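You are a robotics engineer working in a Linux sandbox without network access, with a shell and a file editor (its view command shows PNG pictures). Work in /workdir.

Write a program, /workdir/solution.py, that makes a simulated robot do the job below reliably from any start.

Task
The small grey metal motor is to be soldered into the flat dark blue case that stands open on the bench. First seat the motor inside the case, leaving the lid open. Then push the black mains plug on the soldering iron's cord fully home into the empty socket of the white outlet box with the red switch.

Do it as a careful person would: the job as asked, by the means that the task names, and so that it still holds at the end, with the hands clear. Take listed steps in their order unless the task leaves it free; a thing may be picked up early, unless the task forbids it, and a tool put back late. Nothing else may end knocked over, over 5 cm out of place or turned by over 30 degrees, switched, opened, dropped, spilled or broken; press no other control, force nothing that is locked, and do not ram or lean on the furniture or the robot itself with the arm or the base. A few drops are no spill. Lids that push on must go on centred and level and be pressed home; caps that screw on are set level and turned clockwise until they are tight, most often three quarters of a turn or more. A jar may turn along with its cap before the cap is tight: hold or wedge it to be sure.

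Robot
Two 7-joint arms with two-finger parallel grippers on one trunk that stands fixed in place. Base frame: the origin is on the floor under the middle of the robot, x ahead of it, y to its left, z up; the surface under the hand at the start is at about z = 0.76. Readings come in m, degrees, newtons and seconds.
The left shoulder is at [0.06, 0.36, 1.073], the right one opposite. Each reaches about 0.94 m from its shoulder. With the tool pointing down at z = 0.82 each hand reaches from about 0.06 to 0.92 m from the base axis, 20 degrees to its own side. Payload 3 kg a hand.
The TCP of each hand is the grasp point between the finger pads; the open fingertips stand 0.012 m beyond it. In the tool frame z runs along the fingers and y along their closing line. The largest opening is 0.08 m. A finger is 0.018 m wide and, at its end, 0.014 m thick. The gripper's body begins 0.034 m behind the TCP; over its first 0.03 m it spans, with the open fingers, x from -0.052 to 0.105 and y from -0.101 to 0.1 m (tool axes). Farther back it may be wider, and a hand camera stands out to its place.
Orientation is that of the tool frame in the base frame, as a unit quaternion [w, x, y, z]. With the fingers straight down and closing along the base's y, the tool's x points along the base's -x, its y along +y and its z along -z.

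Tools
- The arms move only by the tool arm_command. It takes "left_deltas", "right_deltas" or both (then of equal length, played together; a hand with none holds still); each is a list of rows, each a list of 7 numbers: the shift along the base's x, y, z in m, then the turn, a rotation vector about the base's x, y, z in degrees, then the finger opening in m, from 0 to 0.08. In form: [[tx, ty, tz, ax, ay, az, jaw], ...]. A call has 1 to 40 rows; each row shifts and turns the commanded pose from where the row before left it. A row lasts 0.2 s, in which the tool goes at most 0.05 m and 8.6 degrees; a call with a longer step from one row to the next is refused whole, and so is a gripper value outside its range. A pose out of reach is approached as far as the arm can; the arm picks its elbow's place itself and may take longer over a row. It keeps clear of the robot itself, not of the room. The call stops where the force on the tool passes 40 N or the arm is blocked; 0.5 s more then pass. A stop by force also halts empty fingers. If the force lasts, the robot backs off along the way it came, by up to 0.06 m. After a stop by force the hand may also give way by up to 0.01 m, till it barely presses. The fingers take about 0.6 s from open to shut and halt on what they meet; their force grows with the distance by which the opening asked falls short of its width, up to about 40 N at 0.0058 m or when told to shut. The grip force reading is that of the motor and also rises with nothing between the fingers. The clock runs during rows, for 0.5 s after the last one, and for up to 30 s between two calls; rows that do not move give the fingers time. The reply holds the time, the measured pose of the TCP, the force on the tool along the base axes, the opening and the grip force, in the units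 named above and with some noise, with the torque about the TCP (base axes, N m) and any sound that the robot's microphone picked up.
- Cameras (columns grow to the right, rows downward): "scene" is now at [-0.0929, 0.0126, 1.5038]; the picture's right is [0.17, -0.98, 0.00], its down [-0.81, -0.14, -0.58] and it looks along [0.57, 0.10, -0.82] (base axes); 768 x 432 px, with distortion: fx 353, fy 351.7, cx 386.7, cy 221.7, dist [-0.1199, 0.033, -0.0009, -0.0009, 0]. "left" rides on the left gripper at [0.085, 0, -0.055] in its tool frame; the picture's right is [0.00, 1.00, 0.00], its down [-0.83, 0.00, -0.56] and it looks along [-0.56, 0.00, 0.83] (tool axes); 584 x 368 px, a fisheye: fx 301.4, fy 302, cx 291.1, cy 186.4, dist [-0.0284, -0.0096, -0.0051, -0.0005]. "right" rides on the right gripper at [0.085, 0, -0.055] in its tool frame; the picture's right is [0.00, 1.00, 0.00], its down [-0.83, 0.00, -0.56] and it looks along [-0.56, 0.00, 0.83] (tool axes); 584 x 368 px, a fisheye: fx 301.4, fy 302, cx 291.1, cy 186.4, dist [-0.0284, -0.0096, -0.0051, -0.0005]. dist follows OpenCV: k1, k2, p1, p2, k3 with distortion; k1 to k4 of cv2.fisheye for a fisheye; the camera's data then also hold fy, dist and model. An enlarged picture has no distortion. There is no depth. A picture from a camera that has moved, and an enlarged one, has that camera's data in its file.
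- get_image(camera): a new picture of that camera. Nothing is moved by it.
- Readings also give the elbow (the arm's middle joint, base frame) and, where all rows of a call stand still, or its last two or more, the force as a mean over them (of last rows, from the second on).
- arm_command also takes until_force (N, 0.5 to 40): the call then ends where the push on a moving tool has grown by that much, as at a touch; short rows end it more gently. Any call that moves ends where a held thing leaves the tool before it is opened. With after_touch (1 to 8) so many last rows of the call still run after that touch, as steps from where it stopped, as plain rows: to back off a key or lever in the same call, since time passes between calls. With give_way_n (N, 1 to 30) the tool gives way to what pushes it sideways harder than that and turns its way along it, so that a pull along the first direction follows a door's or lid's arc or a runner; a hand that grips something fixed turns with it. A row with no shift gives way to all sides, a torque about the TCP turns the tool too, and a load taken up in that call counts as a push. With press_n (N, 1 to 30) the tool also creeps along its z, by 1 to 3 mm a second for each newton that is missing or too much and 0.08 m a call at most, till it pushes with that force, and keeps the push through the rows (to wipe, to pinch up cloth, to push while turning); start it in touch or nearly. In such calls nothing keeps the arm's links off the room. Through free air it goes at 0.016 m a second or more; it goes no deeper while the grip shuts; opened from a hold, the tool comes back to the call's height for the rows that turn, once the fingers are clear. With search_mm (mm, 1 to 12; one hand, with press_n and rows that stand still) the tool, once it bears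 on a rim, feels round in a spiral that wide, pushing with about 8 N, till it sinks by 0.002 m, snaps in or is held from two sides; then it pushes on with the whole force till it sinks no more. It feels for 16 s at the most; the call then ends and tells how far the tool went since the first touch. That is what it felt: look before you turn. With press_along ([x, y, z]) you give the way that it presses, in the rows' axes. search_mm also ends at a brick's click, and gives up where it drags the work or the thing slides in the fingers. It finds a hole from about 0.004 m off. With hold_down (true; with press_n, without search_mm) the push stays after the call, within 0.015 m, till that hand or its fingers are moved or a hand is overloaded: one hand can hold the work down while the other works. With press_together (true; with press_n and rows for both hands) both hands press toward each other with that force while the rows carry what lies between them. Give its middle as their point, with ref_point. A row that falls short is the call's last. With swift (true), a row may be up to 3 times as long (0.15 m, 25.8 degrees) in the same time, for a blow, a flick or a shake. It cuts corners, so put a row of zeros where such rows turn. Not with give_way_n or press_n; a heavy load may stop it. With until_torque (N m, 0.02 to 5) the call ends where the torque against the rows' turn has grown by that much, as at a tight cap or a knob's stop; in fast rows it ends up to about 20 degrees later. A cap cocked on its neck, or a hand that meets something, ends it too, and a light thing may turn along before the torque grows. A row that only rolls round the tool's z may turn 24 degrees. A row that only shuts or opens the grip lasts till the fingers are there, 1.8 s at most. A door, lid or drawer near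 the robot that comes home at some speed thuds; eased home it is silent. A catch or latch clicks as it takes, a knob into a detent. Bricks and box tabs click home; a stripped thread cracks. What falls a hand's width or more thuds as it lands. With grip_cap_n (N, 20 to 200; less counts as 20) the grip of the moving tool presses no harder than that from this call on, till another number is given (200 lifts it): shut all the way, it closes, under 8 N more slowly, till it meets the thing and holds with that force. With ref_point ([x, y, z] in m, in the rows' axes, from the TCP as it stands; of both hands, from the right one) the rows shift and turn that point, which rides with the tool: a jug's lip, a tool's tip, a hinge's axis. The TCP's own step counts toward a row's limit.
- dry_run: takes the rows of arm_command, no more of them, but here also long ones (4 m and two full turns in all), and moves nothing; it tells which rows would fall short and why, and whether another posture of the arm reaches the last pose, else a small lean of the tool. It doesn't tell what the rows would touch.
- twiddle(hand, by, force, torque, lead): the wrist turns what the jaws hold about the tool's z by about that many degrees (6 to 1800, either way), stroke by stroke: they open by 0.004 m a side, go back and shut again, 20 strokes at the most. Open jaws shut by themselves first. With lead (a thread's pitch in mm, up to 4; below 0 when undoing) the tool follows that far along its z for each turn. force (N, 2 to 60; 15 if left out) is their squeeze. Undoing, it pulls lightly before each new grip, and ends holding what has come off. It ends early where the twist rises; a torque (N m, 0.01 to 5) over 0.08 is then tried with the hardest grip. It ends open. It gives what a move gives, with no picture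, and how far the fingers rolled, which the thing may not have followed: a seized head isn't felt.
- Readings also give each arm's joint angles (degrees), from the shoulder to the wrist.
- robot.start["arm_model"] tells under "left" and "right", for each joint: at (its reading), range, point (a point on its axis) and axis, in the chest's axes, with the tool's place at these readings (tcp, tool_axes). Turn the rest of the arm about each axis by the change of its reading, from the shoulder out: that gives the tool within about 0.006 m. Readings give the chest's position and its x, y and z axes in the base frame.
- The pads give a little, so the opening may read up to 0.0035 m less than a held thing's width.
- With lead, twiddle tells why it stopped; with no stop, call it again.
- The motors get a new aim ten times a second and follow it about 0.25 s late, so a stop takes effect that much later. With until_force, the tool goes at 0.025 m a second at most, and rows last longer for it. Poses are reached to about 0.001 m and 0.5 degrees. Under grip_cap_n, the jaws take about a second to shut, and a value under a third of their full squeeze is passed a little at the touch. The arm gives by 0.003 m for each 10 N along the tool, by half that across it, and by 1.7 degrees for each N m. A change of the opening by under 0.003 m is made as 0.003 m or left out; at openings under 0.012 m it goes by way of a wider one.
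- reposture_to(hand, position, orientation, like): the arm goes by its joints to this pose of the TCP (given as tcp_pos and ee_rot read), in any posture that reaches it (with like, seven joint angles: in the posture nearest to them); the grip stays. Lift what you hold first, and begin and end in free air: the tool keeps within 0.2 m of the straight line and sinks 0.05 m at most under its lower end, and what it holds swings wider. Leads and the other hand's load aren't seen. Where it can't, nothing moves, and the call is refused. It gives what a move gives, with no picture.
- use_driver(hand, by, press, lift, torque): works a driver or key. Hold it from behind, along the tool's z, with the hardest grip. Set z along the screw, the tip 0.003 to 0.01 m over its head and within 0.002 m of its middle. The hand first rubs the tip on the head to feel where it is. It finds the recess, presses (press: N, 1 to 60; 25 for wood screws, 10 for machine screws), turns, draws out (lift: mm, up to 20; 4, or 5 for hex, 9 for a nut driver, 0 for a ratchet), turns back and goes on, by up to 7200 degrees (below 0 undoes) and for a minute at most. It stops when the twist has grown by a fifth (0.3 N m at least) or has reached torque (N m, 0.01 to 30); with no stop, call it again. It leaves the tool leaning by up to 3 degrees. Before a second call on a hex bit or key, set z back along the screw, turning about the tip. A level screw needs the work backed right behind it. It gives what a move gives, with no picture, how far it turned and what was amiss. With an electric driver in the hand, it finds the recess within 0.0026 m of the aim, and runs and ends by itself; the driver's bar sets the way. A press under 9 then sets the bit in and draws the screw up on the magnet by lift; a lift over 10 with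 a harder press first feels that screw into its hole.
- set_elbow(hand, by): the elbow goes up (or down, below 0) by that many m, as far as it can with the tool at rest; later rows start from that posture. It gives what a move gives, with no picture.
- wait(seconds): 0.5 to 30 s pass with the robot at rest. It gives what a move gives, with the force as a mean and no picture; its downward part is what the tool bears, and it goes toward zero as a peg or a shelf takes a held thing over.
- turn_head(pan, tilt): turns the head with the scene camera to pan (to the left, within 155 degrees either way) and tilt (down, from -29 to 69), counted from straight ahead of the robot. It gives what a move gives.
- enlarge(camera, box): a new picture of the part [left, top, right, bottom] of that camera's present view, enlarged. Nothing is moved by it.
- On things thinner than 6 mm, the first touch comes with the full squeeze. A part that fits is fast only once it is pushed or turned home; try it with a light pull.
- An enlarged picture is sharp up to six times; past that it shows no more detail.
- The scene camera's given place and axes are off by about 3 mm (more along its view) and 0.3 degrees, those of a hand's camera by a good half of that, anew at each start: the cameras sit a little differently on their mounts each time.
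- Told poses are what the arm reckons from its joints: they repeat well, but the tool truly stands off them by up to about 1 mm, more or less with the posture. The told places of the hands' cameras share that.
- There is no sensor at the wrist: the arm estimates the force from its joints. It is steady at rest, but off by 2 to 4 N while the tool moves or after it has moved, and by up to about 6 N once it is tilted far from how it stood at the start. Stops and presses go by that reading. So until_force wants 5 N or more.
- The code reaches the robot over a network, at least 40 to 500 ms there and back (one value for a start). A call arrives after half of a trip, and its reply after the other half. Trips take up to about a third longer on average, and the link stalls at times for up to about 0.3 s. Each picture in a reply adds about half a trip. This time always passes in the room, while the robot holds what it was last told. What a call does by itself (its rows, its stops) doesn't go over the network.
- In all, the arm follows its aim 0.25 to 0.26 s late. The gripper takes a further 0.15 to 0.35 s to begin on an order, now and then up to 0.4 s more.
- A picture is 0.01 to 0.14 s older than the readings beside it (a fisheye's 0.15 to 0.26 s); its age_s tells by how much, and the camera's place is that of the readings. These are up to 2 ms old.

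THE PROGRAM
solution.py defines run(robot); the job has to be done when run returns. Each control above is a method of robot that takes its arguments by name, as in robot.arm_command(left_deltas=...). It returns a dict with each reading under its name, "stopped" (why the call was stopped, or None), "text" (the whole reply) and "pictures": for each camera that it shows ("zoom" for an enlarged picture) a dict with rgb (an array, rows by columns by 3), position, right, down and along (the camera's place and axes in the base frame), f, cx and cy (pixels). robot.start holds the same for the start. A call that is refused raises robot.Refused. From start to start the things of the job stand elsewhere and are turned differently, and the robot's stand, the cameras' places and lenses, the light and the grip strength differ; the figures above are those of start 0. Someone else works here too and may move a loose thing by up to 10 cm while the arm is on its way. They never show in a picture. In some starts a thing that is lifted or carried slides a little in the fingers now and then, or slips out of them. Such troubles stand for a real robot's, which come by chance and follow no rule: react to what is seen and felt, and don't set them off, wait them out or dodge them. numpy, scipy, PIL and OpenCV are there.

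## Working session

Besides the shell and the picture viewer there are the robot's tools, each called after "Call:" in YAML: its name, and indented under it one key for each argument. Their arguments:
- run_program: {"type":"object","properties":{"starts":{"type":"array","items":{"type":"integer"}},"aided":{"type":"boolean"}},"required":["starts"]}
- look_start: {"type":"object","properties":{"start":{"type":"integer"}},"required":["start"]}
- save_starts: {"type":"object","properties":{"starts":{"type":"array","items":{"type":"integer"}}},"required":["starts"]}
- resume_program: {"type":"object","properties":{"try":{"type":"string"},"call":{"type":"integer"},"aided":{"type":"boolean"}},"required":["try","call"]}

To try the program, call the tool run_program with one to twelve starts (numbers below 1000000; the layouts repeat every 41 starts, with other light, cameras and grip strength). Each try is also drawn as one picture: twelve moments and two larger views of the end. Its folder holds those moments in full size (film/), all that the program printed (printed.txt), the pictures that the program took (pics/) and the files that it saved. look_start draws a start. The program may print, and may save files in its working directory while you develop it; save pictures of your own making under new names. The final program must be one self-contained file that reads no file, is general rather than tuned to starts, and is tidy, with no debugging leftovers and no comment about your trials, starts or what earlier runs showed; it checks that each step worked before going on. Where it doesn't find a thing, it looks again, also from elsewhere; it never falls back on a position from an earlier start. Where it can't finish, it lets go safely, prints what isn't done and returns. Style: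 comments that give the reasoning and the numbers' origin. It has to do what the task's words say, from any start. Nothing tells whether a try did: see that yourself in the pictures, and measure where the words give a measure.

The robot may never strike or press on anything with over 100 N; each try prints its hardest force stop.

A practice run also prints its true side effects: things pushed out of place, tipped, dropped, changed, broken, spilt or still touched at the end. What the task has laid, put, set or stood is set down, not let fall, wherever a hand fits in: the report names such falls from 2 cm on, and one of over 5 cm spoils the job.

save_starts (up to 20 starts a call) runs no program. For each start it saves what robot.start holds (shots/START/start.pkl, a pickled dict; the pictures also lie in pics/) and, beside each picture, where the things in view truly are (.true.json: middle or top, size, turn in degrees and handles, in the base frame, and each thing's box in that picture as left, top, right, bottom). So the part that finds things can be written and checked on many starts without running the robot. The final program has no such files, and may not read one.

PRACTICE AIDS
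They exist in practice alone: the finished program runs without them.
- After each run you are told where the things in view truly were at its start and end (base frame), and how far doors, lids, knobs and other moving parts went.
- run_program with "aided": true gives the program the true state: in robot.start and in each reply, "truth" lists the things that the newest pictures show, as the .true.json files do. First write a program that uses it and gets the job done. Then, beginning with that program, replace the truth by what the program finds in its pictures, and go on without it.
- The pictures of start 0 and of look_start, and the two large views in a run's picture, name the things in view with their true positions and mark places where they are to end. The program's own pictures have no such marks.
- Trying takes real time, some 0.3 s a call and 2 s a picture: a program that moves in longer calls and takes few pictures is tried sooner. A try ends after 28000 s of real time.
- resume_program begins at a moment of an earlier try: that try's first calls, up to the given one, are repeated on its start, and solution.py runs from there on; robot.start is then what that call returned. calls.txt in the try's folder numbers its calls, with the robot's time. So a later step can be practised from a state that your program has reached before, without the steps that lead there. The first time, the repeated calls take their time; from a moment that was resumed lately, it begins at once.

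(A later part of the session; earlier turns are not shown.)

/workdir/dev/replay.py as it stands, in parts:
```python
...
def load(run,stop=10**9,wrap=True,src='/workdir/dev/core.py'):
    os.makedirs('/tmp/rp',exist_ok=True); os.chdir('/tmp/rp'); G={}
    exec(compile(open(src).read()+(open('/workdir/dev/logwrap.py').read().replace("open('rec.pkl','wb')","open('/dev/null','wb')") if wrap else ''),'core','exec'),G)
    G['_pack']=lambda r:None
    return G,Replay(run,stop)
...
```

```bash
cd /workdir; cat src/d_scene.py
```

```text
# --------------------------------------------------------------- the scene

# How the plug sits in the hand: its pins' tips in the tool frame, from the
# pads, and the hand's pitch at which the pins point straight down.
Held = namedtuple("Held", "tips pitch")

# How far off a first guess may be, and how much of a thing's outline must show.
# A thing matches by 0.67 to 0.98, a dark tool by 0.5 and seldom by up to 0.66.
# The motor in the case is fainter, as it mirrors the blue.
SPREAD = {"case": np.array([0.03, 0.03, 20, 10]),
          "motor": np.array([0.01, 0.01, 0.01, 40, 0.01, 6]),
          "plug": np.array([0.01, 0.01, 0.01, 30, 12, 12])}
SURE_MATCH, GOOD_MATCH, FAIR_MATCH, FAINT_MATCH = 0.72, 0.62, 0.5, 0.3
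# The ways to lie, as (roll, tilt): on the pins, leaning, on each face.
POSTURES = {"motor": [(0, 0), (0, 90)],
            "plug": [(0, 0), (0, -50), (0, 30), (0, -90), (90, 0), (-90, 0), (180, 0)]}


def grid(low, high, step, z):
    xs, ys = (np.arange(a, b, step) for a, b in zip(low, high))
    return np.stack(np.meshgrid(xs, ys, [z], indexing="ij"), -1)[:, :, 0]


def peaks(score, spots, count):
    tops = (score == ndimage.maximum_filter(score, 9)) & (score > 0)
    return spots[tops][np.argsort(-score[tops])[:count]]


def mat_tint(picture):
    """The mat's redness and blueness: it is the bright part of the bench."""
    spots = grid((0.3, -0.3), (0.9, 0.3), 0.005, BENCH)
    colours = np.array([sample_image(picture, image, spots) for image in log_colours(picture["rgb"])])
    return np.median(colours[1:, colours[0] > np.nanpercentile(colours[0], 65)], axis=1).astype(np.float32)


def find_holes(shot, near, reach):
    """The socket (x, y, z, yaw) and the spacing that its two holes seem to have,
    or None. On a map of the plate they are round dark spots 5.4 mm wide."""
    cell = 0.00025
    spots = grid(near[:2] - reach, near[:2] + reach, cell, PLATE_TOP)
    light = np.nan_to_num(shot.at(shot.light, spots), nan=9)
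    dark = ndimage.grey_closing(light, round(0.009 / cell) | 1) - light > 0.5
    _, _, boxes, middles = cv2.connectedComponentsWithStats(dark.astype(np.uint8))
    sides, filled = boxes[:, 2:4] * cell, boxes[:, 4] / boxes[:, 2:4].prod(1)
    holes = spots[0, 0, :2] + cell * middles[((sides > 0.0035) & (sides < 0.009)).all(1) & (filled > 0.6), ::-1]
    for a, b in itertools.permutations(holes, 2):
        if b[1] > a[1] and abs(np.linalg.norm(b - a) - PIN_SPACING) < 0.002:
            return np.r_[(a + b) / 2, PLATE_TOP, bearing(b - a) - 90], np.linalg.norm(b - a)
    return None


class Scene:
    """What the cameras tell of the bench."""

    def __init__(self, rig):
        self.rig, self.tints, self.close_shots = rig, {}, {}
        self.expected = {}      # where the motor and the plug were last seen, put or lost
        self.released_at = {}   # where they were last put or lost, which is surer
        self.first_seen = {}
        self.doubted = []       # places where one of them seemed to be, to no avail
        self.case_doubted = np.full(2, np.inf)
        self.head = self.head_error = None
        self.socket = self.case = self.motor = self.plug = None
        self.cord = self.clutter = np.zeros((0, 3))

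    # ---- taking pictures

    def shot(self, camera, picture, target):
        """The task puts a hand's camera some 2 mm off, and the head's 3 mm and
        0.3 degrees. That turn is taken out as soon as it is known."""
        if camera == "scene" and self.head_error is not None:
            picture = dict(picture, **{axis: self.head_error @ picture[axis] for axis in ("right", "down", "along")})
        if camera not in self.tints:
            self.tints[camera] = mat_tint(picture)
        poses = {hand: self.rig.pose(hand) for hand in SIDE}
        hands = [(tool_point(pose), tool_axes(pose), hand_boxes(self.rig.gap(hand))) for hand, pose in poses.items()]
        return Shot(camera, picture, self.tints[camera], target, hands, 0.004 if camera == "scene" else 0.002)

    def look(self, camera, target):
        return self.shot(camera, self.rig.picture(camera), target)

    def enlarge(self, shot, target, radius):
        """What lies round the target, enlarged; the shot itself if it isn't in it."""
        size, middle = np.array(shot.light.shape[::-1]) - 1, project(shot.picture, target)
        if not ((middle > 0) & (middle < size)).all():
            return shot
        half = np.minimum(max(40, shot.picture["f"] * radius / np.linalg.norm(target - shot.eye)), size / 2)
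        middle = np.clip(middle, half, size - half)
        box = np.r_[middle - half, middle + half].astype(int).tolist()
        return self.shot(shot.camera, self.rig.call("enlarge", camera=shot.camera, box=box)["pictures"]["zoom"], target)

    # ---- what is known to stand on the bench

    def at_outlet(self, place):
        """A point given from the middle of the socket's face, x away from the robot."""
        return self.socket[:3] + np.array(place) @ turn("z", self.socket[3]).T

    def in_case(self, points):
        return off_case(self.case, points) < 0

    def floor(self, points):
        """The height of what lies under the points; at the socket, of the holes' ends."""
        off = np.abs(points[..., :2] - self.socket[:2]).max(-1)
        on_plate = PLATE_TOP - PIN_LENGTH * (off < 0.006)
        return np.where(off < PLATE_HALF, on_plate, BENCH + CASE_FLOOR * self.in_case(points))

    def blocks(self, thing):
        """What may hide a thing; the things are found in this order."""
        blocks = [block(self.at_outlet(OUTLET_MIDDLE), turn("z", self.socket[3]), OUTLET),
                  block(self.at_outlet(UP * -0.008), turn("z", self.socket[3]), np.array([0.08, 0.08, 0.01]))]
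        if thing == "case":
            return blocks
        case, axes = self.case, turn("z", self.case[2])
        blocks.append(block(on_lid(case, np.zeros(3)), axes @ turn("y", -case[3]), LID))
        for outward in np.r_[np.eye(3)[:2], -np.eye(3)[:2]]:
            blocks.append(block(on_case(case, (outward + UP) * CASE / 2), axes, CASE * (outward == 0)))
        for name, size in (("plug", PLUG), ("motor", MOTOR)):
            if thing == name:
                break
            if (pose := getattr(self, name)) is not None:
                blocks.append(block(pose[:3], thing_axes(pose), size))
        return blocks

    def obstacles(self, *extras, lid=True):
        """Points on the case, on the outlet, and on the extras that are named."""
        points = [wall_skin(self.case), self.at_outlet(box_skin(OUTLET, 0.01) + OUTLET_MIDDLE)]
        points += [lid_skin(self.case)] * lid
        for name in extras:
            thing = getattr(self, name)
            if name in ("cord", "clutter"):
                points.append(thing)
            elif thing is not None:
                points.append(thing[:3] + box_skin(PLUG if name == "plug" else MOTOR) @ thing_axes(thing).T)
        return np.concatenate(points)

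    # ---- finding things

    def find_socket(self):
        """The switch is red with white round it; the holes lie next to it. The head
        looks at the far part of the bench, and to either side if need be."""
        spots = grid((0.5, -0.6), (1.15, 0.6), 0.003, PLATE_TOP)
        for pan in (0, -20, 20):
            self.rig.call("turn_head", pan=pan, tilt=46)
            whole = self.look("scene", np.array([0.85, 0, PLATE_TOP]))
            white = (np.abs(whole.cool - 0.27) < 0.15) & (whole.light > np.median(whole.light))
            red, white = (np.nan_to_num(whole.at(image * 1.0, spots)) for image in (whole.red > 0.5, white))
            for switch in peaks(ndimage.gaussian_filter(red, 1.5) * ndimage.gaussian_filter(white, 6), spots, 4):
                found = find_holes(self.enlarge(whole, switch, 0.08), switch, SWITCH_OFFSET + 0.03)
                if found and abs(np.linalg.norm(found[0][:3] - switch) - SWITCH_OFFSET) < 0.015:
                    self.socket, self.head = found[0], whole.eye
                    return
        raise Setback("the outlet isn't to be seen")

    def align_head(self, shots):
        """The hands' cameras place the socket better than the head's, which tells
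        how that one is turned."""
        found = [find_holes(self.enlarge(shot, self.socket[:3], 0.05), self.socket, 0.035) for shot in shots]
        if any(found):
            before, self.socket = self.socket, np.mean([holes[0] for holes in found if holes], axis=0)
            sights = unit(np.array([before, self.socket])[:, :3] - self.head)
            self.head_error = Rot.from_rotvec(np.cross(*sights)).as_matrix()

    def likely_places(self, thing, shots):
        """Where the shots agree on a blot of the thing's colour and size."""
        radius, height = {"case": (0.045, 0.012), "plug": (0.018, 0.026), "motor": (0.011, 0.012)}[thing]
        spots = grid((0.2, -0.5), (self.socket[0] + 0.08, 0.5), 0.003, BENCH)
        spots[..., 2] = height + (BENCH if thing == "case" else self.floor(spots))
        total, views = np.zeros((2, *spots.shape[:2]))
        for shot in shots:
            values = shot.at((shot.cool > 0.5) * 1.0 if thing == "case" else shot.looks[thing], spots)
            seen = np.isfinite(values) & ~shot.hidden(spots, self.blocks(thing))
            total, views = total + np.where(seen, values, 0), views + seen
        inner, outer = (ndimage.gaussian_filter(total / (views + 0.5), share * radius / 0.003) for share in (0.55, 1.3))
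        return peaks(inner - outer, spots, 2 if thing == "case" else 8)

    def starts(self, thing, place):
        """Poses to try at a place: each posture at rest there, turned all round."""
        if thing == "case":
            return [np.r_[place[:2], yaw, lid] for lid in (LID_OPEN, 50) for yaw in range(0, 360, 20)]
        poses = np.array([np.r_[place[:2], 0, yaw, posture]
                          for posture in POSTURES[thing] for yaw in range(0, 360, 45)])
        poses[:, 2] = self.floor(place) - np.concatenate(convex_parts(thing, poses), 1)[..., 2].min(1)
        return poses

    def refit(self, thing, pose, shots, windows):
        floor = None if thing == "case" else self.floor(pose)
        return fit(thing, pose, SPREAD[thing], shots, self.blocks(thing), windows, floor)

    def best_fit(self, thing, starts, shots, windows):
        rough = sorted((self.refit(thing, start, shots, windows) for start in starts), key=Fit.worth)
        return max((self.refit(thing, found.pose, shots, FINE) for found in rough[-5:]), key=Fit.worth)

    def released(self, thing, place):
        self.expected[thing] = self.released_at[thing] = place[:3]

    def doubts(self, pose):
        return sum(spacing(pose, place) < 0.03 for place in self.doubted)

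    def merit(self, thing, found):
        """Above 0 if enough of the outline is in view, and enough of that matches.
        More is asked of a single view, and the farther the place is from where the
        thing left the hand: a fall takes it 0.2 m at most."""
        needed = FAIR_MATCH if thing == "case" else GOOD_MATCH
        if thing in self.released_at:
            needed = FAIR_MATCH + min(0.33, 0.7 * spacing(found.pose, self.released_at[thing]))
        if found.views < 2:
            needed = max(needed, SURE_MATCH)
        if thing == "motor" and self.in_case(found.pose):
            needed = FAINT_MATCH
        if thing != "case":
            needed += 0.05 * self.doubts(found.pose)
        return min(found.match - needed, 10 * (found.seen - 0.06))

    def guesses(self, thing, wide):
        """Places to look at, the most promising first."""
        if thing in self.expected:
            yield np.r_[self.expected[thing][:2], self.floor(self.expected[thing]) + 0.02]
        rough = [max((self.refit(thing, start, wide, COARSE) for start in self.starts(thing, place)[:3]), key=Fit.worth)
                 for place in self.likely_places(thing, wide)]
        for found in sorted(rough, key=lambda found: -self.merit(thing, found))[:4]:
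            yield found.pose[:3]

    def find(self, thing, whole, wide):
        """The motor's or the plug's pose from enlarged shots of the guesses, or None."""
        best, pose = 0, None
        for guess in self.guesses(thing, wide):
            close = [self.enlarge(shot, guess, 0.06) for shot in whole]
            found = self.best_fit(thing, self.starts(thing, guess), close, COARSE)
            if self.merit(thing, found) > best:
                best, pose, self.close_shots[thing] = self.merit(thing, found), found.pose, close
            if best > 0.15:
                break
        if pose is not None:
            self.expected[thing] = pose[:3]
            self.first_seen.setdefault(thing, pose[:3])
        return pose

    def survey(self, plug_wanted):
        """Place everything from the head's and both hands' cameras. Returns the
        name of a thing that is needed and wasn't found, or None."""
        self.close_shots = {}
        middle = np.array([self.socket[0] - 0.3, self.socket[1], BENCH])
        whole = [self.look(hand, middle) for hand in SIDE]
        if self.case is None and self.head_error is None:
            self.align_head(whole)
        whole.append(self.look("scene", middle))
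        wide = [*whole[:2], self.enlarge(whole[2], middle, 0.33)]
        starts = [start for place in self.likely_places("case", wide) for start in self.starts("case", place)]
        found = starts and self.best_fit("case", starts, wide, BROAD + COARSE)
        if not found or self.merit("case", found) < 0:
            return "case"
        inside = "motor" not in self.expected or self.in_case(self.expected["motor"])
        self.case = found.pose
        self.plug = self.find("plug", whole, wide)
        if inside and self.case[3] < 70:
            # The lid now covers the motor's place, so it is looked for once that is up again.
            self.motor = np.r_[on_case(self.case, UP * (CASE_FLOOR + MOTOR_RADIUS)), self.case[2], 0, 0]
            self.expected["motor"] = self.motor[:3]
        else:
            self.motor = self.find("motor", whole, wide)
        self.map_the_rest(wide)
        return "motor" if self.motor is None else "plug" if plug_wanted and self.plug is None else None

    def carve(self, cells, shots, marks, slack):
        """Which cells two shots see marked and none sees clear, give or take the
        slack. Where a known thing is in the line of sight, a shot has no say."""
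        known = self.blocks("rest") + [block(on_case(self.case, np.zeros(3)), turn("z", self.case[2]), CASE)]
        widths = [round(2 * slack * shot.looseness / shot.pixel) | 1 for shot in shots]
        values = np.array([shot.at(ndimage.maximum_filter(marked * 1.0, width), cells)
                           for shot, marked, width in zip(shots, marks, widths)])
        taken = (values > 0.5).sum(0) >= 2
        values = np.where([shot.hidden(2 * cells[taken] - shot.eye, known) for shot in shots], np.nan, values[:, taken])
        taken[taken] = ((values > 0.5).sum(0) >= 2) & ~(values <= 0.5).any(0)
        return taken

    def map_the_rest(self, shots):
        """Clutter is what isn't bench-coloured, stands on the bench and is 15 mm
        wide or more. The cord is what is dark and grey, and lies apart from that."""
        cells = np.stack([grid((0.3, -0.45), (self.socket[0] + 0.2, 0.45), 0.005, BENCH + z)
                          for z in np.arange(0.003, 0.13, 0.007)], 2)
        foreign = [(shot.cool > 0.24) | (np.abs(shot.red - 0.1) > 0.27) | (shot.shade > 0.9) for shot in shots]
        solid = self.carve(cells, shots, foreign, 0.5)
        solid = np.logical_and.accumulate(ndimage.binary_opening(solid, np.ones((3, 3, 1))), axis=2)
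        self.clutter = cells[solid & ~ndimage.binary_erosion(solid) & (np.indices(solid.shape).sum(0) % 2 == 0)]
        low, grey = cells[:, :, :6], [(shot.looks["plug"] > 0.22) & (shot.shade > 0.35) for shot in shots]
        beside_clutter = ndimage.binary_dilation(solid[:, :, :1], np.ones((7, 7, 1)))
        self.cord = low[self.carve(low, shots, grey, 1.2) & ~beside_clutter]

    # ---- looking again

    def moved(self, thing, shot):
        """Whether a shot that has enough of the thing's place in view shows it gone
        or shifted. The case is often seen only in part, and then fits more loosely."""
        known = getattr(self, thing)
        found = self.refit(thing, known, [shot], COARSE)
        before, after = np.concatenate(convex_parts(thing, np.array([known, found.pose])), 1)
        shift = np.linalg.norm(after - before, axis=1).mean()
        if thing == "case":
            return found.seen > 0.25 and (found.match < FAINT_MATCH or (found.match > SURE_MATCH and shift > 0.012))
        return found.seen > 0.04 and (found.match < FAINT_MATCH or shift > 0.008)

    def confirm(self, hand, thing=None):
        """Raise a setback if the hand's camera shows the thing or the case moved. A case
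        that seemed moved before, but was found in the same place, isn't doubted again."""
        shot = self.look(hand, self.rig.pose(hand)[:3] - UP * 0.03)
        if thing and self.moved(thing, shot):
            raise Setback(f"the {thing} isn't where it was")
        if spacing(self.case, self.case_doubted) > 0.005 and self.moved("case", shot):
            self.case_doubted = self.case[:2]
            raise Setback("the case isn't where it was")

    def look_closely(self, hand, thing):
        """Add a close shot from the hand to those that the thing was placed by."""
        known = getattr(self, thing)
        shot = self.enlarge(self.look(hand, known[:3]), known[:3], 0.05)
        found = self.refit(thing, known, [shot], COARSE)
        needed = FAINT_MATCH if self.in_case(known) else FAIR_MATCH
        if found.seen > 0.04 and (found.match < needed or spacing(found.pose, known) > 0.008):
            raise Setback(f"the {thing} isn't where it was")
        self.close_shots[thing].append(shot)
        starts = [known, known + [0, 0, 0, 180, 0, 0]] if thing == "motor" else [known]
        setattr(self, thing, self.best_fit(thing, starts, self.close_shots[thing], COARSE).pose)

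    def plug_at_hand(self, hand, starts):
        """The plug's pose as this hand's camera sees it; the other hand's camera,
        from the side, adds the tilt."""
        middle = starts[0][:3]
        shots = [self.enlarge(self.look(camera, middle), middle, 0.05) for camera in (hand, other(hand))]
        shots[0].looseness, shots[1].looseness = 0.0001, 0.004
        spread, blocks = np.array([0.008, 0.003, 0.008, 2, 2, 15]), self.blocks("plug")
        found = max((fit("plug", start, spread, shots, blocks, COARSE + FINE) for start in starts), key=Fit.worth)
        if found.match < FAINT_MATCH:
            raise Setback("the plug isn't to be seen at the fingers")
        return found.pose

    def held_plug(self, hand):
        """How the plug sits in the hand."""
        pose = self.rig.pose(hand)
        middle = pose[:3] + tool_axes(pose) @ [0.008, 0, 0.004]
        plug = self.plug_at_hand(hand, [np.r_[middle, pose[3], 0, tilt] for tilt in range(-20, 76, 10)])
        pins = thing_axes(plug) @ TIPS
        tilt = np.degrees(np.arctan2(pins @ level(pose[3]), -pins[2]))
        return Held(tool_axes(pose).T @ (plug[:3] + pins - pose[:3]), pose[4] - tilt)

    def place_socket(self, hand):
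        """Place the socket anew, in depth too, by the camera that sees the plug in
        the fingers: that camera's own error then drops out. False if it can't."""
        shot = self.enlarge(self.look(hand, self.socket[:3]), self.socket[:3], 0.03)
        if holes := find_holes(shot, self.socket, 0.02):
            self.socket = np.r_[shot.eye + (holes[0][:3] - shot.eye) * PIN_SPACING / holes[1], holes[0][3]]
        return holes is not None

    def plug_standing(self, depth):
        return np.r_[self.at_outlet(-TIPS - UP * depth), self.socket[3], 0, 0]

    def plug_depth(self, hand):
        """How deep the pins are in the socket."""
        starts = [self.plug_standing(depth) for depth in (0.005, 0.011, 0.017)]
        return self.plug_standing(0)[2] - self.plug_at_hand(hand, starts)[2]

    # ---- what follows from it

    def motor_in_case(self):
        """Lying on the floor, its middle is 15 mm over the bench; on the rim, 22 or more."""
        return self.in_case(self.motor) and self.motor[2] < BENCH + 0.0205

    def plug_by_motor(self):
        """Whether the plug lies within the wide hand's span of the motor."""
        return self.plug is not None and not self.plug_in_socket() and spacing(self.plug, self.motor) < 0.12

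    def plug_in_socket(self):
        return self.plug is not None and np.abs(self.plug - self.plug_standing(PIN_LENGTH))[:3].max() < 0.007

    def cord_bearing(self, pose):
        """The pose's bearing from the case, counted on along the cord. That comes
        from the left, and reaches the right either in front of the case or behind."""
        angle, offsets = bearing(pose[:2] - self.case[:2]), self.cord[:, :2] - self.case[:2]
        near = bearing(offsets[np.linalg.norm(offsets, axis=1) < 0.17])
        in_front = (np.abs(near) > 150).sum() > max(8, (np.abs(near) < 30).sum())
        return angle + 360 * (angle < -135 or (angle < 0 and in_front))
```

```bash
cd /workdir; ls; ls runs 2>/dev/null | tail -12; cat dev/casemoves.py; cat dev/state.py; cat dev/t34.py; cat /tmp/v.py; cat dev/logwrap.py
```

```text
__pycache__
dev
fits
mont.py
pics
runs
shots
solution.py
src
start0
tab.py
030_start35
030_start36
030_start37
030_start38
030_start39
030_start40
031_start34
032_start116
032_start17
032_start34
032_start38
032_start75
import sys,re
prev=None; n=0
for l in open(f'/workdir/runs/{sys.argv[1]}/log.txt').read().replace('\n ',' ').split('\n'):
    l=re.sub(r' +',' ',l)
    m=re.match(r'(\d+) \S+ (\w) (\[.*?\]) (\[.*?\]) (\[.*?\]) (\S+) .* C (\(.*?\)) (\S+)',l)
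    if m:
        n=m.group(1)
        if m.group(7,8)!=prev:
            prev=m.group(7,8); r=[round(float(x)) for x in m.group(4)[1:-1].split()]
            print(n,m.group(2),m.group(3),r,m.group(5),m.group(6),*prev)
    elif re.match(r'# (choose|held_plug)',l) or 'SETBACK' in l and 'plug_in' in l or 'pushed' in l: print('  ',n,l[:110])
import sys,pickle,numpy as np
G={}; exec(compile(open('/workdir/dev/core.py').read(),'core','exec'),G); globals().update({k:v for k,v in G.items() if not k.startswith('__')})
class Fake:
    class Refused(Exception): pass
    def dry_run(s,**k): return {'text':''}
def job(name):
    st=pickle.load(open(f'/workdir/dev/state_{name}.pkl','rb')); R=Fake(); R.start=st['start']; J=Job(R); J.rig.now=st['now']; J.rig.heading=st['heading']
    vars(J.seen).update(st['seen']); return J
import sys; sys.path.insert(0,'/workdir/dev')
from replay import *
G,R=load(sys.argv[1],wrap=False,src=f'/workdir/dev/cores/{sys.argv[1][:3]}.py'); globals().update({k:v for k,v in G.items() if not k.startswith('__')})
Job.note=lambda *a:None
class Stop(BaseException): pass
def pp(s,*a,**k): raise Stop
orig=Job.plug_plan; Job.plug_plan=pp
J=Job(R)
try: J.work()
except Stop: pass
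print(R.i,'socket',J.seen.socket.round(3),'case',J.seen.case.round(3),'plug',J.seen.plug.round(3))
import pickle
st=dict(start={k:v for k,v in R.start.items() if k!='pictures'},now={k:v for k,v in J.rig.now.items() if k!='pictures'},heading=J.rig.heading,
  seen={k:getattr(J.seen,k) for k in ('socket','case','plug','motor','cord','clutter')})
pickle.dump(st,open(f'/workdir/dev/state_{sys.argv[1]}.pkl','wb'))
for hand in SIDE:
    for body in ([0.008,0,-0.003],[0.013,0,-0.004]):
        print(hand,body,J.least_pitch(hand,held_as(np.array(body)+TIPS,0)))
hand='left'; body=np.array([0.013,0,-0.004]); least=J.least_pitch(hand,held_as(body+TIPS,0))
m=J.rig.models[hand]
posture=m.posture(J.pose_for(held_as(body+TIPS,least),(-0.06,0,0.03))); print(posture.round())
tr=G['try_routes']
def spy(model,joints,routes,boxes,obs):
    r=tr(model,joints,routes,boxes,obs); print('  rooms',r[1].round(4))
    for route in routes:
        j=joints[None]; out=[]
        for p in route:
            j,miss=model.follow(j,p[None]); j,miss=model.follow(j,p[None]); b=model.wrist_balls(j)[0]
            d=np.linalg.norm(b[:,None]-obs,axis=2).min(1)-WRIST
            out.append(f'{hand_room(p,boxes[0],obs)*1e3:.0f}/{d.min()*1e3:.0f}({d.argmin()})/{miss[0]*1e3:.1f}')
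        print('    ',' '.join(out))
    return r
G['try_routes']=spy
for pitch in (0,15,30,least+4):
    print('pitch',pitch); J.outlet_way(hand,posture,held_as(body+TIPS,pitch),least+4)
import sys; sys.path.insert(0,'/workdir/dev')
from replay import *
R=records(sys.argv[1]); ims=[]
for n in map(int,sys.argv[2:]):
    p=list(unpack(R[n][2])['pictures'].values())[0]
    ims.append(cv2.resize(p['rgb'][...,::-1],(440,330)))
while len(ims)%3: ims.append(ims[0]*0)
cv2.imwrite('/tmp/a.png',np.vstack([np.hstack(ims[i:i+3]) for i in range(0,len(ims),3)]))
import pickle, time, traceback
T={}; LOG=open('log.txt','w'); REC=open('rec.pkl','wb'); T0=time.process_time()
def log(*a): print(*a,file=LOG,flush=True)
def r4(x,n=4): return np.round(np.asarray(x,float),n).tolist()
def brief(n):
    t=T.get(n); return t and (t['centre'],t.get('yaw'),t.get('tilt'))
def _pack(r):
    d=dict(r); d['pictures']={k:{**p,'rgb':cv2.imencode('.png',np.asarray(p['rgb']),[cv2.IMWRITE_PNG_COMPRESSION,1])[1]} for k,p in (r.get('pictures') or {}).items()}
    return d
_call=Rig.call
def _c(self,control,**kw):
    try: r=_call(self,control,**kw)
    except Setback as e:
        pickle.dump((control,kw,str(e)),REC); REC.flush(); log('!! refused',e); raise
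    self.ncalls=getattr(self,'ncalls',0)+1
    pickle.dump((control,kw,_pack(r)),REC); REC.flush()
    for t in r.get('truth',[]) or []: T[t['name']]=t
    tx=r['text']
    if control in('arm_command','reposture_to'):
        h=kw.get('hand') or ('left' if 'left_deltas' in kw else 'right')
        log(self.ncalls,r['clock'],h[0],self.pose(h)[:3].round(4),self.pose(h)[3:].round(1),self.load(h)[0],self.gap(h),'M',brief('small motor'),'P',brief('soldering iron plug'),'C',(brief('flat bit case') or (0,0))[:2],T.get('bit case lid',{}).get('now'),(r['stopped'] or '')[:40])
    if control!='dry_run' and ((r.get('stopped') and 'as much as' not in r['stopped']) or 'leant' in tx or 'out of reach' in tx or 'thud' in tx):
        log('!!',self.ncalls,control,[l[:150] for l in tx.split('\n') if not l.startswith(('left_','right_','chest','head','clock')) and 'joints allow' not in l])
    return r
Rig.call=_c
def err(thing,p):
    if p is None: return 'NONE'
    try:
        if thing=='case':
            c=T['flat bit case']; return f"{r4((p[:2]-c['centre'][:2])*1e3,1)} yaw {wrap(p[2]-c['yaw']):.1f} lid {p[3]:.1f}/{T.get('bit case lid',{}).get('now',95)}"
        if thing=='motor':
            m=T['small motor']; return f"{r4((p[:3]+thing_axes(p)[:,0]*.004-m['centre'])*1e3,1)} yaw {wrap(p[3]-m['yaw']):.1f} tilt {p[5]:.0f}/{m.get('tilt')}"
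        if thing=='plug':
            t=T['soldering iron plug']; ax=thing_axes(p); return f"{r4((p[:3]-ax[:,2]*.0095-t['centre'])*1e3,1)} yaw {wrap(p[3]-t['yaw']-90):.1f} tilt {p[4]:.0f},{p[5]:.0f}/{t.get('tilt')}"
        if thing=='socket':
            return f"{r4((p[:3]-np.r_[T['socket']['centre'][:2],PLATE_TOP])*1e3,1)} yaw {p[3]:.1f}"
    except KeyError: return str(r4(p,3))
def wrapm(cls,name,after):
    f=getattr(cls,name)
    def g(s,*a,**k):
        t=time.process_time()
        try: r=f(s,*a,**k)
        except Setback as e:
            log('#',name,[x for x in a if isinstance(x,str)],'SETBACK',e); raise
        m=after(s,r,*a,**k)
        if m: log('#',name,m,f'{time.process_time()-t:.1f}s')
        return r
    setattr(cls,name,g)
wrapm(Scene,'find_socket',lambda s,r:err('socket',s.socket))
wrapm(Scene,'best_fit',lambda s,r,thing,st,shots,w:f"{thing} at {r4(r.pose[:3],3)} match {r.match:.2f} seen {r.seen:.3f} n{len(shots)} err {err(thing,r.pose)}")
wrapm(Scene,'survey',lambda s,r,**k:f"missing {r} socket {err('socket',s.socket)} | M {err('motor',s.motor)} | P {err('plug',s.plug)} | clutter {len(s.clutter)} cord {len(s.cord)}")
wrapm(Scene,'plug_at_hand',lambda s,r,*a:f"{err('plug',r)} match {LASTFIT[0].match:.2f} seen {LASTFIT[0].seen:.3f}")
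wrapm(Scene,'held_plug',lambda s,r,*a:f"tips {r4(r.tips*1e3,1)} pitch {r.pitch:.1f} socket {err('socket',s.socket)}")
wrapm(Scene,'plug_depth',lambda s,r,*a:f"{r*1e3:.1f} true {(.823-T['soldering iron plug']['centre'][2])*1e3 if T else 0:.1f}")
wrapm(Scene,'look_closely',lambda s,r,*a:None)
wrapm(Scene,'confirm',lambda s,r,*a:None)
LASTFIT=[None]; FITS=[]
_fit=fit
def fit(*a,**k):
    r=_fit(*a,**k); FITS.append(r); LASTFIT[0]=max(FITS[-14:],key=Fit.worth); del FITS[:-20]; return r
_refit=Scene.refit
def _rf(s,thing,pose,shots,windows):
    r=_refit(s,thing,pose,shots,windows)
    if len(shots)==1:
        sh=np.concatenate(convex_parts(thing,np.array([pose,r.pose])),1); log('#  check',thing,f"match {r.match:.2f} seen {r.seen:.3f} shift {np.linalg.norm(sh[1]-sh[0],axis=1).mean()*1e3:.1f} known-err {err(thing,pose)}")
    return r
Scene.refit=_rf
def _note(s,what,hand,*a):
    log('  ',what,*[np.round(np.asarray(x,float),4) for x in a])
    if what=='pushed': print(what,T and T['soldering iron plug']['centre'][2],a[0],end='; ')
Job.note=_note
wrapm(Job,'choose',lambda s,p,*a:p and f'{p.hand} {p.cost:.2f} {p.opening} {p.grasp is not None and p.grasp[3:5].round()} {p.legs[-1].route[-1][3:5].round()} aside {p.aside}' or 'none')
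for _n in ('seat_motor','plug_in','open_lid','set_down','survey'): wrapm(Job,_n,lambda s,r,*a:'ended')
def run(robot):
    global J
    pickle.dump(('start',{},_pack(robot.start)),REC)
    for t in robot.start.get('truth',[]): T[t['name']]=t
    try:
        J=Job(robot); J.work()
    except Exception:
        log(traceback.format_exc()); print('CRASH',traceback.format_exc()[-400:])
    log('cpu',round(time.process_time()-T0)); 
```

```bash
cd /workdir; python3 dev/casemoves.py 032_start116; echo; python3 dev/casemoves.py 032_start75; ls runs/032_start116 runs/032_start116/film
```

```text
2 r [ 0.3595 -0.5602 1.0801] [-115, -20, 0] [0.9 0.2 0. ] 0.08 ([0.751, 0.132, 0.768], -64.0) 95.0
   27 # choose left 1.60 0.04 [120. 15.] [116. 15.] aside None 7.5s
   29 # choose left 1.52 0.04 [121. 15.] [116. 15.] aside None 4.8s
44 l [0.7483 0.1345 0.7775] [116, 15, 0] [ 0.5 -0.6 0.7] 0.032 ([0.75, 0.132, 0.768], -64.0) 95.0
   63 # choose left 1.26 0.05 [111. -30.] [-0. 45.] aside None 0.6s
   65 # choose left 1.14 0.05 [112. -30.] [-0. 45.] aside None 0.5s
74 l [0.6258 0.2079 0.8752] [112, -30, -1] [ 1.2 -0.7 -1. ] 0.0332 ([0.748, 0.134, 0.768], -67.0) 95.0
   79 # held_plug tips [0.5, -3.3, 36.5] pitch 20.5 socket [-0.1, 2.2, 2.6] yaw -0.0 0.6s
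   79 # plug_in [] SETBACK the plug can't be brought to an angle that reaches the socket
   86 # choose left -2.14 0.0 False [-0. 45.] aside None 0.2s
   112 # choose left 0.65 0.05 [-4. 41.] [-0. 45.] aside None 0.2s
   112 # choose left 0.65 0.05 [-4. 41.] [-0. 45.] aside None 0.2s
   115 # choose left 0.53 0.05 [-4. 41.] [-0. 45.] aside None 0.1s
   129 # held_plug tips [-13.9, -3.5, 33.2] pitch 46.1 socket [0.1, 2.6, 2.4] yaw 0.0 0.7s

2 r [ 0.3594 -0.5593 1.0799] [-115, -20, 0] [-0.1 1.1 -0.6] 0.08 ([0.751, 0.132, 0.768], -64.0) 95.0
   27 # choose left 1.64 0.04 [121. 15.] [116. 15.] aside None 10.0s
   29 # choose left 1.55 0.04 [121. 15.] [116. 15.] aside None 7.5s
   62 # choose left 1.78 0.04 [124. 15.] [116. 15.] aside None 2.4s
   64 # choose left 1.73 0.04 [125. 15.] [116. 15.] aside None 2.3s
79 l [0.752 0.1342 0.777 ] [116, 15, 0] [ 0.1 -0.2 2.6] 0.0315 ([0.746, 0.13, 0.768], -64.0) 94.9
80 l [0.7615 0.1117 0.9094] [116, 15, 0] [-0.2 -0.7 1.1] 0.0317 ([0.746, 0.13, 0.768], -64.0) 95.0
   98 # choose left 3.27 0.056 [-67. 15.] [-67. 15.] aside 15 0.4s
   98 # choose left 0.31 0.022 [296. -10.] [272. -10.] aside None 0.3s
106 l [0.6985 0.1268 0.7779] [272, -10, 0] [-0.2 -0.5 -1.1] 0.0021 ([0.755, 0.145, 0.768], -87.0) 95.0
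   129 # choose left 3.18 0.043 [127. -25.] [-0. 49.] aside None 0.7s
   131 # choose left 3.03 0.043 [127. -25.] [-0. 49.] aside None 0.6s
140 l [0.6193 0.1718 0.8787] [127, -25, 0] [ 1. -0.1 -2.2] 0.034 ([0.737, 0.154, 0.768], -95.0) 95.0
141 l [0.868 0.0608 0.8907] [0, 49, 0] [ 0.7 -1.9 -2.2] 0.034 ([0.733, 0.173, 0.768], -111.0) 88.7
   145 # held_plug tips [26.8, 1.6, 26.8] pitch -23.6 socket [-0.8, -1.0, -2.9] yaw 0.1 0.6s
   160 # held_plug tips [25.6, 1.3, 27.6] pitch -21.7 socket [-0.8, -1.0, -2.9] yaw 0.1 0.6s
   171 # held_plug tips [15.0, 1.2, 32.6] pitch -6.9 socket [-0.8, -1.0, -2.9] yaw 0.1 0.6s
   184 # held_plug tips [1.0, 1.5, 35.0] pitch 13.1 socket [-0.8, -1.0, -2.9] yaw 0.1 0.6s
   197 # held_plug tips [-14.4, 0.9, 32.7] pitch 34.6 socket [-0.8, -1.0, -2.9] yaw 0.1 0.7s
207 l [0.8859 0.0613 0.8255] [0, 53, 0] [-6.5 -0.9 0.9] 0.034 ([0.733, 0.173, 0.768], -111.0) 88.8
   210 # held_plug tips [-26.6, 0.7, 24.6] pitch 54.8 socket [-0.8, -1.0, -2.9] yaw 0.1 0.6s
   210 # plug_in [] SETBACK the plug can't be brought to an angle that reaches the socket
   215 # choose left -1.61 0.0 False [-0. 57.] aside None 0.2s
217 l [0.8067 0.0313 0.8202] [0, 57, 0] [ 1.4 -1.7 0.8] 0.034 ([0.717, 0.167, 0.768], -112.0) 88.8
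   244 # choose left -1.44 0.0 False [68. 0.] aside None 0.1s
247 l [0.731 0.2008 0.8531] [68, 0, 0] [ 0.3 -0.4 1.3] 0.0 ([0.717, 0.167, 0.768], -112.0) 95.0
   268 # choose left 3.69 0.056 [-4. 30.] [-4. 30.] aside 55 0.2s
   270 # choose left 3.56 0.056 [-3. 30.] [-3. 30.] aside 55 0.1s
   279 # plug_in [] SETBACK stopped in row 5 (left hand): the held thing left the tool; the commanded pose is now the
   312 # choose left 4.81 0.056 [ 6. 30.] [ 6. 30.] aside 55 0.1s
   314 # choose left 4.67 0.056 [ 7. 30.] [ 7. 30.] aside 55 0.1s
   323 # choose left -2.30 0.0 False [ 7. 55.] aside None 0.2s
325 l [0.7983 0.0376 0.8192] [7, 55, 0] [-0.6 -0.6 -1.1] 0.0344 ([0.712, 0.167, 0.768], -112.0) 95.0
   349 # choose left 3.63 0.056 [190. -10.] [190. -10.] aside -30 0.2s
   351 # choose left 3.52 0.056 [190. -10.] [190. -10.] aside -30 0.2s
   360 # choose left -3.09 0.0 False [190. -30.] aside None 0.1s
362 l [0.7847 0.0108 0.8191] [190, -30, 0] [ 0.3 -1.6 0.9] 0.034 ([0.7, 0.162, 0.768], -114.0) 95.0
   386 # choose left 0.63 0.05 [8. 4.] [ 0. 54.] aside None 0.2s
   388 # choose left 0.51 0.05 [8. 4.] [ 0. 54.] aside None 0.1s
   397 # plug_in [] SETBACK stopped in row 4 (left hand): the held thing left the tool; the commanded pose is now the
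   424 # choose left 5.38 0.056 [16. 15.] [16. 15.] aside 55 0.3s
   426 # choose left 5.24 0.056 [16. 15.] [16. 15.] aside 55 0.2s
   435 # choose left -2.26 0.0 False [16. 55.] aside None 0.2s
437 l [0.6123 0.0243 0.8193] [16, 55, 0] [ 0.2 -0.5 0.9] 0.0327 ([0.682, 0.157, 0.768], -116.0) 95.0
   438 # plug_in [] SETBACK stopped in row 1 (left hand): the held thing left the tool; the commanded pose is now the
   462 # choose left 4.42 0.056 [ -4. -20.] [ -4. -20.] aside 55 0.4s
   464 # choose left 4.30 0.056 [ -4. -20.] [ -4. -20.] aside 55 0.3s
   473 # choose left -3.09 0.0 False [-3. 55.] aside None 0.1s
475 l [ 0.638 -0.0013 0.8206] [-3, 55, 0] [-0.7 -0.3 1.9] 0.034 ([0.654, 0.149, 0.768], -118.0) 95.0
   502 # choose left 0.58 0.05 [ 3. -4.] [ 0. 46.] aside None 0.2s
   502 # choose left 0.58 0.05 [ 3. -4.] [ 0. 46.] aside None 0.2s
   505 # choose left 0.46 0.05 [ 4. -4.] [ 0. 46.] aside None 0.1s
   519 # held_plug tips [-18.5, 0.8, 34.0] pitch 46.7 socket [-1.0, -1.2, -2.7] yaw 0.1 0.6s
runs/032_start116:
calls.txt
film
film.png
log.txt
pics
printed.txt
rec.pkl
solution.py

runs/032_start116/film:
00_0s.png
01_17s.png
02_30s.png
03_52s.png
04_72s.png
05_88s.png
06_109s.png
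07_136s.png
08_160s.png
09_180s.png
10_213s.png
11_233s.png
```

Call:
look_start:
  start: 34

```text
clock: 0.0
left_tcp_pos: [0.4835, 0.3971, 1.0837]
left_ee_rot: [0.0, 0.001, 1.0, 0.0]
left_contact_force: [0.0, 0.0, 0.0]
left_moment: [0.0, 0.0, 0.0]
left_finger_gap: 0.08
left_gripper_force: 0.0
left_joint angles: [-5.0, -21.8, 0.0, 139.7, 0.0, 62.2, -5.1]
left_elbow: [0.0188, 0.3559, 1.397]
right_tcp_pos: [0.5922, -0.1555, 1.0846]
right_ee_rot: [0.0, 0.0, 1.0, 0.0]
right_contact_force: [0.0, 0.0, 0.0]
right_moment: [0.0, 0.0, 0.0]
right_finger_gap: 0.08
right_gripper_force: 0.1
right_joint angles: [16.5, 3.3, 4.6, 112.5, -0.3, 64.2, 21.2]
right_elbow: [0.1541, -0.3251, 1.3839]
chest position: [-0.0, 0.0002, 1.073]
chest axes: [[1.0, -0.0002, 0.0], [0.0002, 1.0, 0.0], [0.0, 0.0, 1.0]]
head pan, tilt: [17.8, 35.1]
pictures: runs/033_start34/pics/000_scene.png, runs/033_start34/pics/000_right.png, runs/033_start34/pics/000_left.png
```

View /workdir/runs/033_start34/pics/000_scene.png

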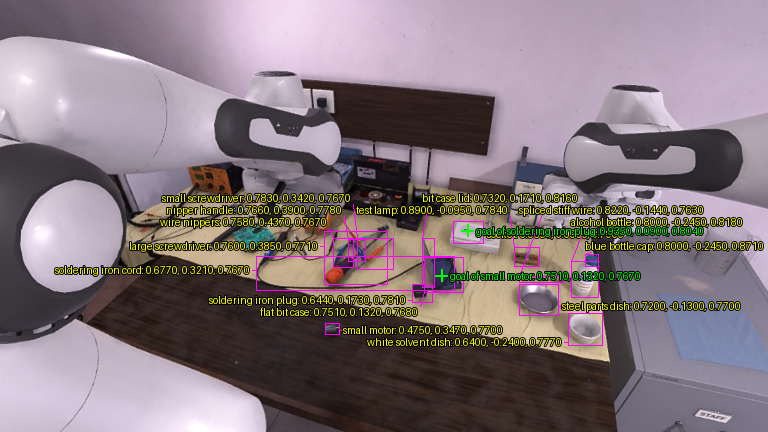

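View /workdir/runs/032_start116/film.png

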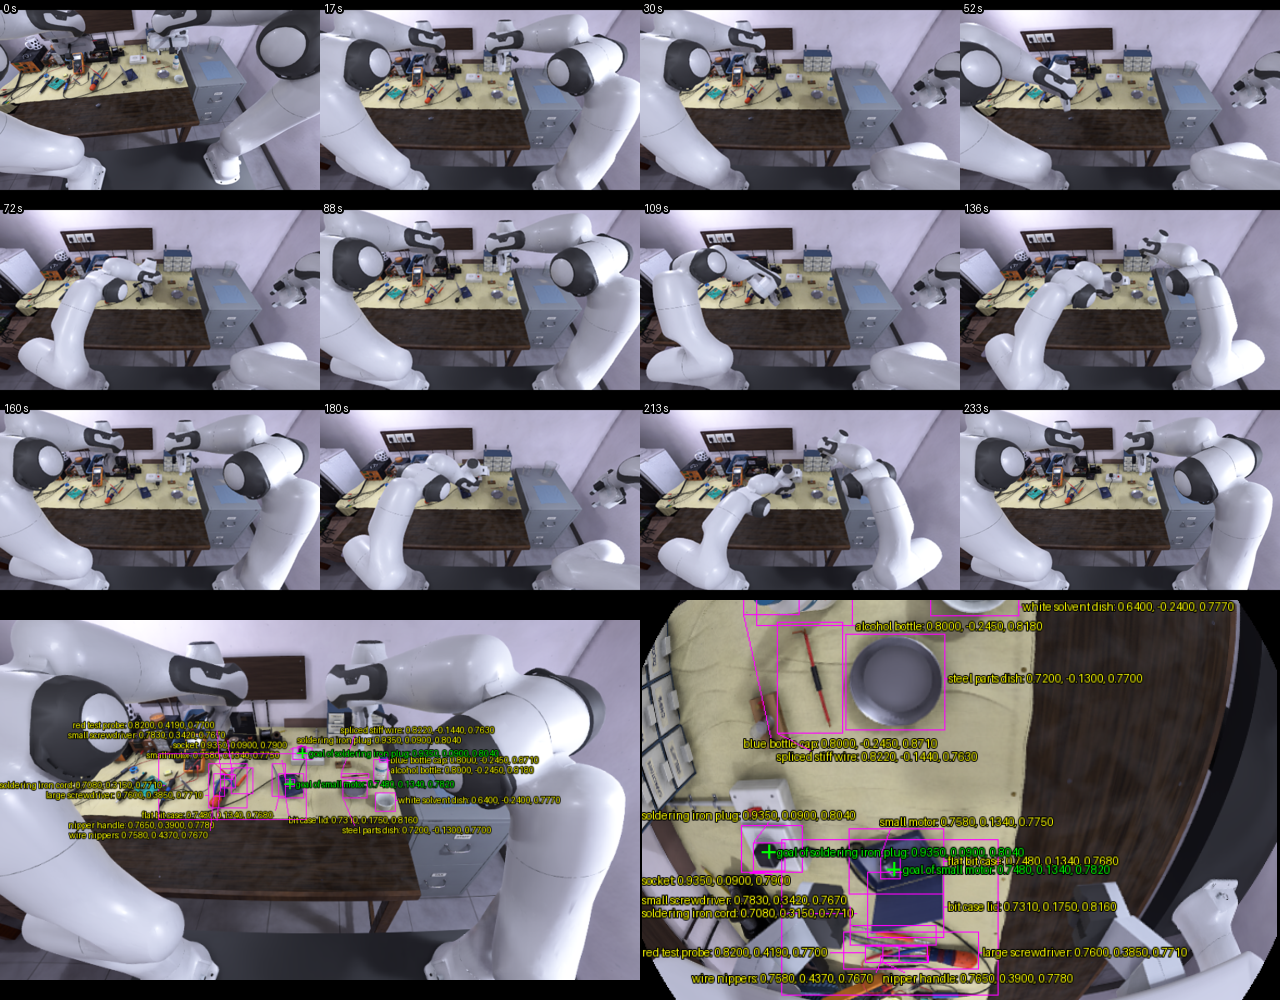

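```bash
cd /workdir; grep -n "get_image\|enlarge" runs/032_start34/calls.txt | head -50 | cut -c1-110
```

```text
6:6 9.1 s get_image
7:7 9.2 s enlarge
12:12 17.3 s get_image
13:13 17.4 s get_image
14:14 17.5 s enlarge
15:15 17.7 s enlarge
16:16 17.8 s get_image
17:17 17.9 s enlarge
18:18 21.2 s enlarge
19:19 21.4 s enlarge
20:20 21.5 s enlarge
21:21 24.0 s enlarge
22:22 24.2 s enlarge
23:23 24.3 s enlarge
30:30 49.4 s get_image
31:31 49.5 s enlarge
35:35 61.5 s get_image
40:40 71.9 s get_image
42:42 74.0 s get_image
50:50 87.9 s get_image
51:51 88.0 s get_image
52:52 88.1 s get_image
53:53 88.3 s enlarge
54:54 90.7 s enlarge
55:55 90.8 s enlarge
56:56 91.0 s enlarge
57:57 92.9 s enlarge
58:58 93.1 s enlarge
59:59 93.2 s enlarge
68:68 117.0 s get_image
78:78 140.2 s get_image
79:79 140.4 s get_image
80:80 140.5 s get_image
81:81 140.6 s enlarge
82:82 143.1 s enlarge
83:83 143.2 s enlarge
84:84 143.3 s enlarge
85:85 145.2 s enlarge
86:86 145.4 s enlarge
87:87 145.5 s enlarge
94:94 160.7 s get_image
95:95 160.8 s enlarge
99:99 165.2 s get_image
104:104 178.4 s get_image
108:108 185.4 s get_image
109:109 185.5 s enlarge
110:110 185.6 s get_image
111:111 185.7 s enlarge
112:112 185.9 s get_image
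113:113 186.0 s enlarge
```

```bash
cd /workdir; python3 /tmp/v.py 032_start34 50 51 53 78 79 81
```

```text
(no output)
```

View /tmp/a.png

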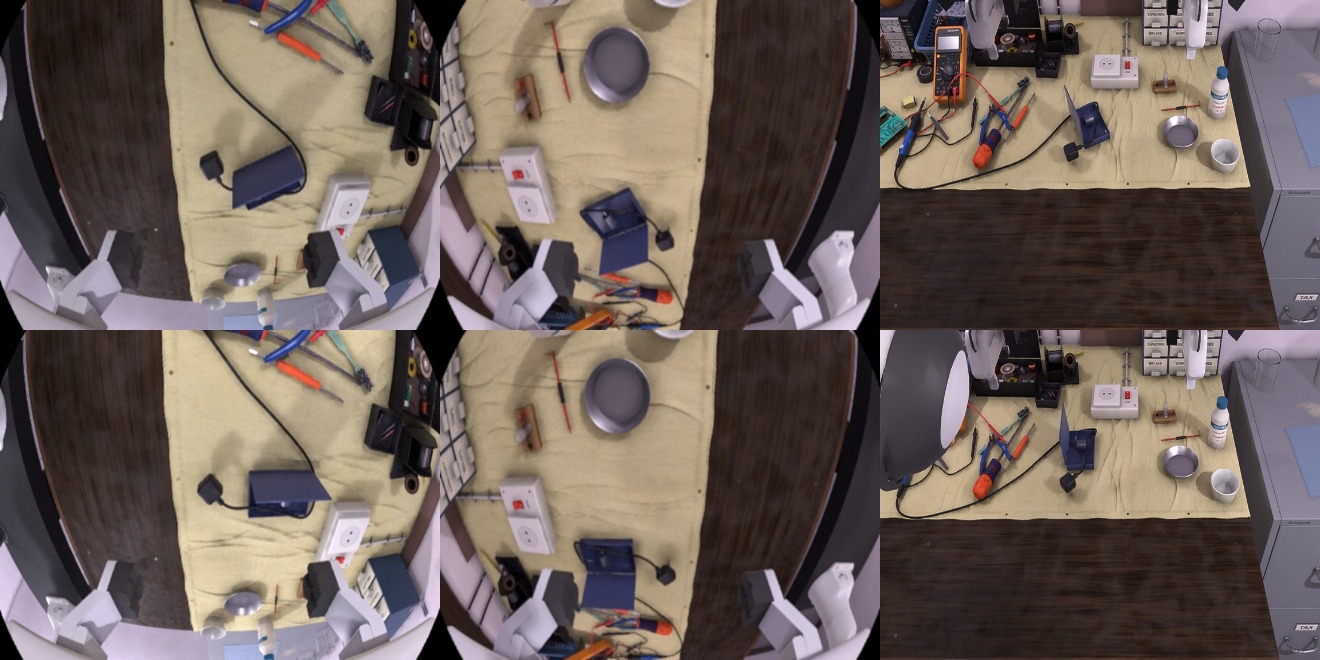

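```bash
cd /workdir; cat dev/replay.py; ls dev; python3 - <<'E'
import pickle
d=pickle.load(open('/workdir/dev/layouts.pkl','rb')); print(type(d), len(d)); print(list(d.items())[:2] if isinstance(d,dict) else d[:2])
E
ls runs | awk -F_start '{print $2%41, $0}' | sort -n -k1,1 -k2,2 | awk '{a[$1]=$2} END{for(i=0;i<41;i++) printf "%s ", a[i]}'; du -sh runs; df -h /workdir | tail -1
```

```text
# replay.py try [ncalls]: run the current core offline on a recorded try, as long as the calls agree
import sys,os,pickle,numpy as np,cv2
class End(BaseException): pass
def records(run):
    f=open(f'/workdir/runs/{run}/rec.pkl','rb'); out=[]
    while True:
        try: out.append(pickle.load(f))
        except (EOFError,pickle.UnpicklingError): return out
def unpack(r):
    d=dict(r); d['pictures']={k:{**p,'rgb':cv2.imdecode(p['rgb'],1)} for k,p in r['pictures'].items()}; return d
class Replay:
    class Refused(Exception): pass
    def __init__(s,run,stop=10**9):
        s.R=records(run); s.start=unpack(s.R[0][2]); s.i=0; s.stop=stop
    def __getattr__(s,name):
        def f(**kw):
            s.i+=1
            if s.i>=len(s.R) or s.i>s.stop: raise End('end at %d'%s.i)
            c,k,r=s.R[s.i]
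            if c!=name or k.get('camera')!=kw.get('camera'): raise End(f'diverged at {s.i}: {name} vs {c}')
            if isinstance(r,str): raise s.Refused(r)
            return unpack(r)
        return f
def load(run,stop=10**9,wrap=True,src='/workdir/dev/core.py'):
    os.makedirs('/tmp/rp',exist_ok=True); os.chdir('/tmp/rp'); G={}
    exec(compile(open(src).read()+(open('/workdir/dev/logwrap.py').read().replace("open('rec.pkl','wb')","open('/dev/null','wb')") if wrap else ''),'core','exec'),G)
    G['_pack']=lambda r:None
    return G,Replay(run,stop)
if __name__=='__main__':
    G,R=load(sys.argv[1],int(sys.argv[2]) if len(sys.argv)>2 else 10**9)
    try: G['run'](R)
    except End as e: print(e)
aided.py
base.py
build.sh
build_aided.sh
casemoves.py
collect.py
core.py
cores
data.py
dry.py
ds
ed.py
ev.sh
exp1.py
exp2.py
exp3.py
final_030.py
geo.py
harvest.py
kin.py
layouts.pkl
lg.py
logwrap.py
meas1.py
mock.py
ortho.py
replay.py
setdowns.py
sheet.py
slips.py
src_bak1
state.py
state_031_start34.pkl
stats.py
study.py
study2.py
t1.py
t34.py
t_64.py
t_arm.py
t_dims.py
t_fit.py
t_fits.py
t_free.py
t_hand.py
t_held.py
t_map.py
t_mem.py
t_motor.py
t_reach.py
t_right.py
t_scene.py
t_shift.py
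t_view.py
t_view2.py
v_arm.py
v_hand.py
<class 'dict'> 41
[(1, (0.885, 0.04, 0.607, 0.088, -162.0)), (0, (0.885, 0.04, 0.641, 0.039, -93.0))]
026_start41 026_start42 026_start43 023_start44 026_start45 026_start46 026_start47 026_start48 023_start49 029_start50 027_start51 028_start52 027_start53 027_start54 024_start55 025_start56 027_start57 032_start17 027_start59 027_start60 028_start61 028_start21 028_start63 024_start64 024_start65 029_start66 029_start67 029_start68 028_start69 022_start29 030_start30 030_start31 030_start32 030_start33 033_start34 030_start35 030_start36 030_start37 032_start38 030_start39 030_start40 9.1G	runs
/dev/vda        252G   12G   71G  14% /
```

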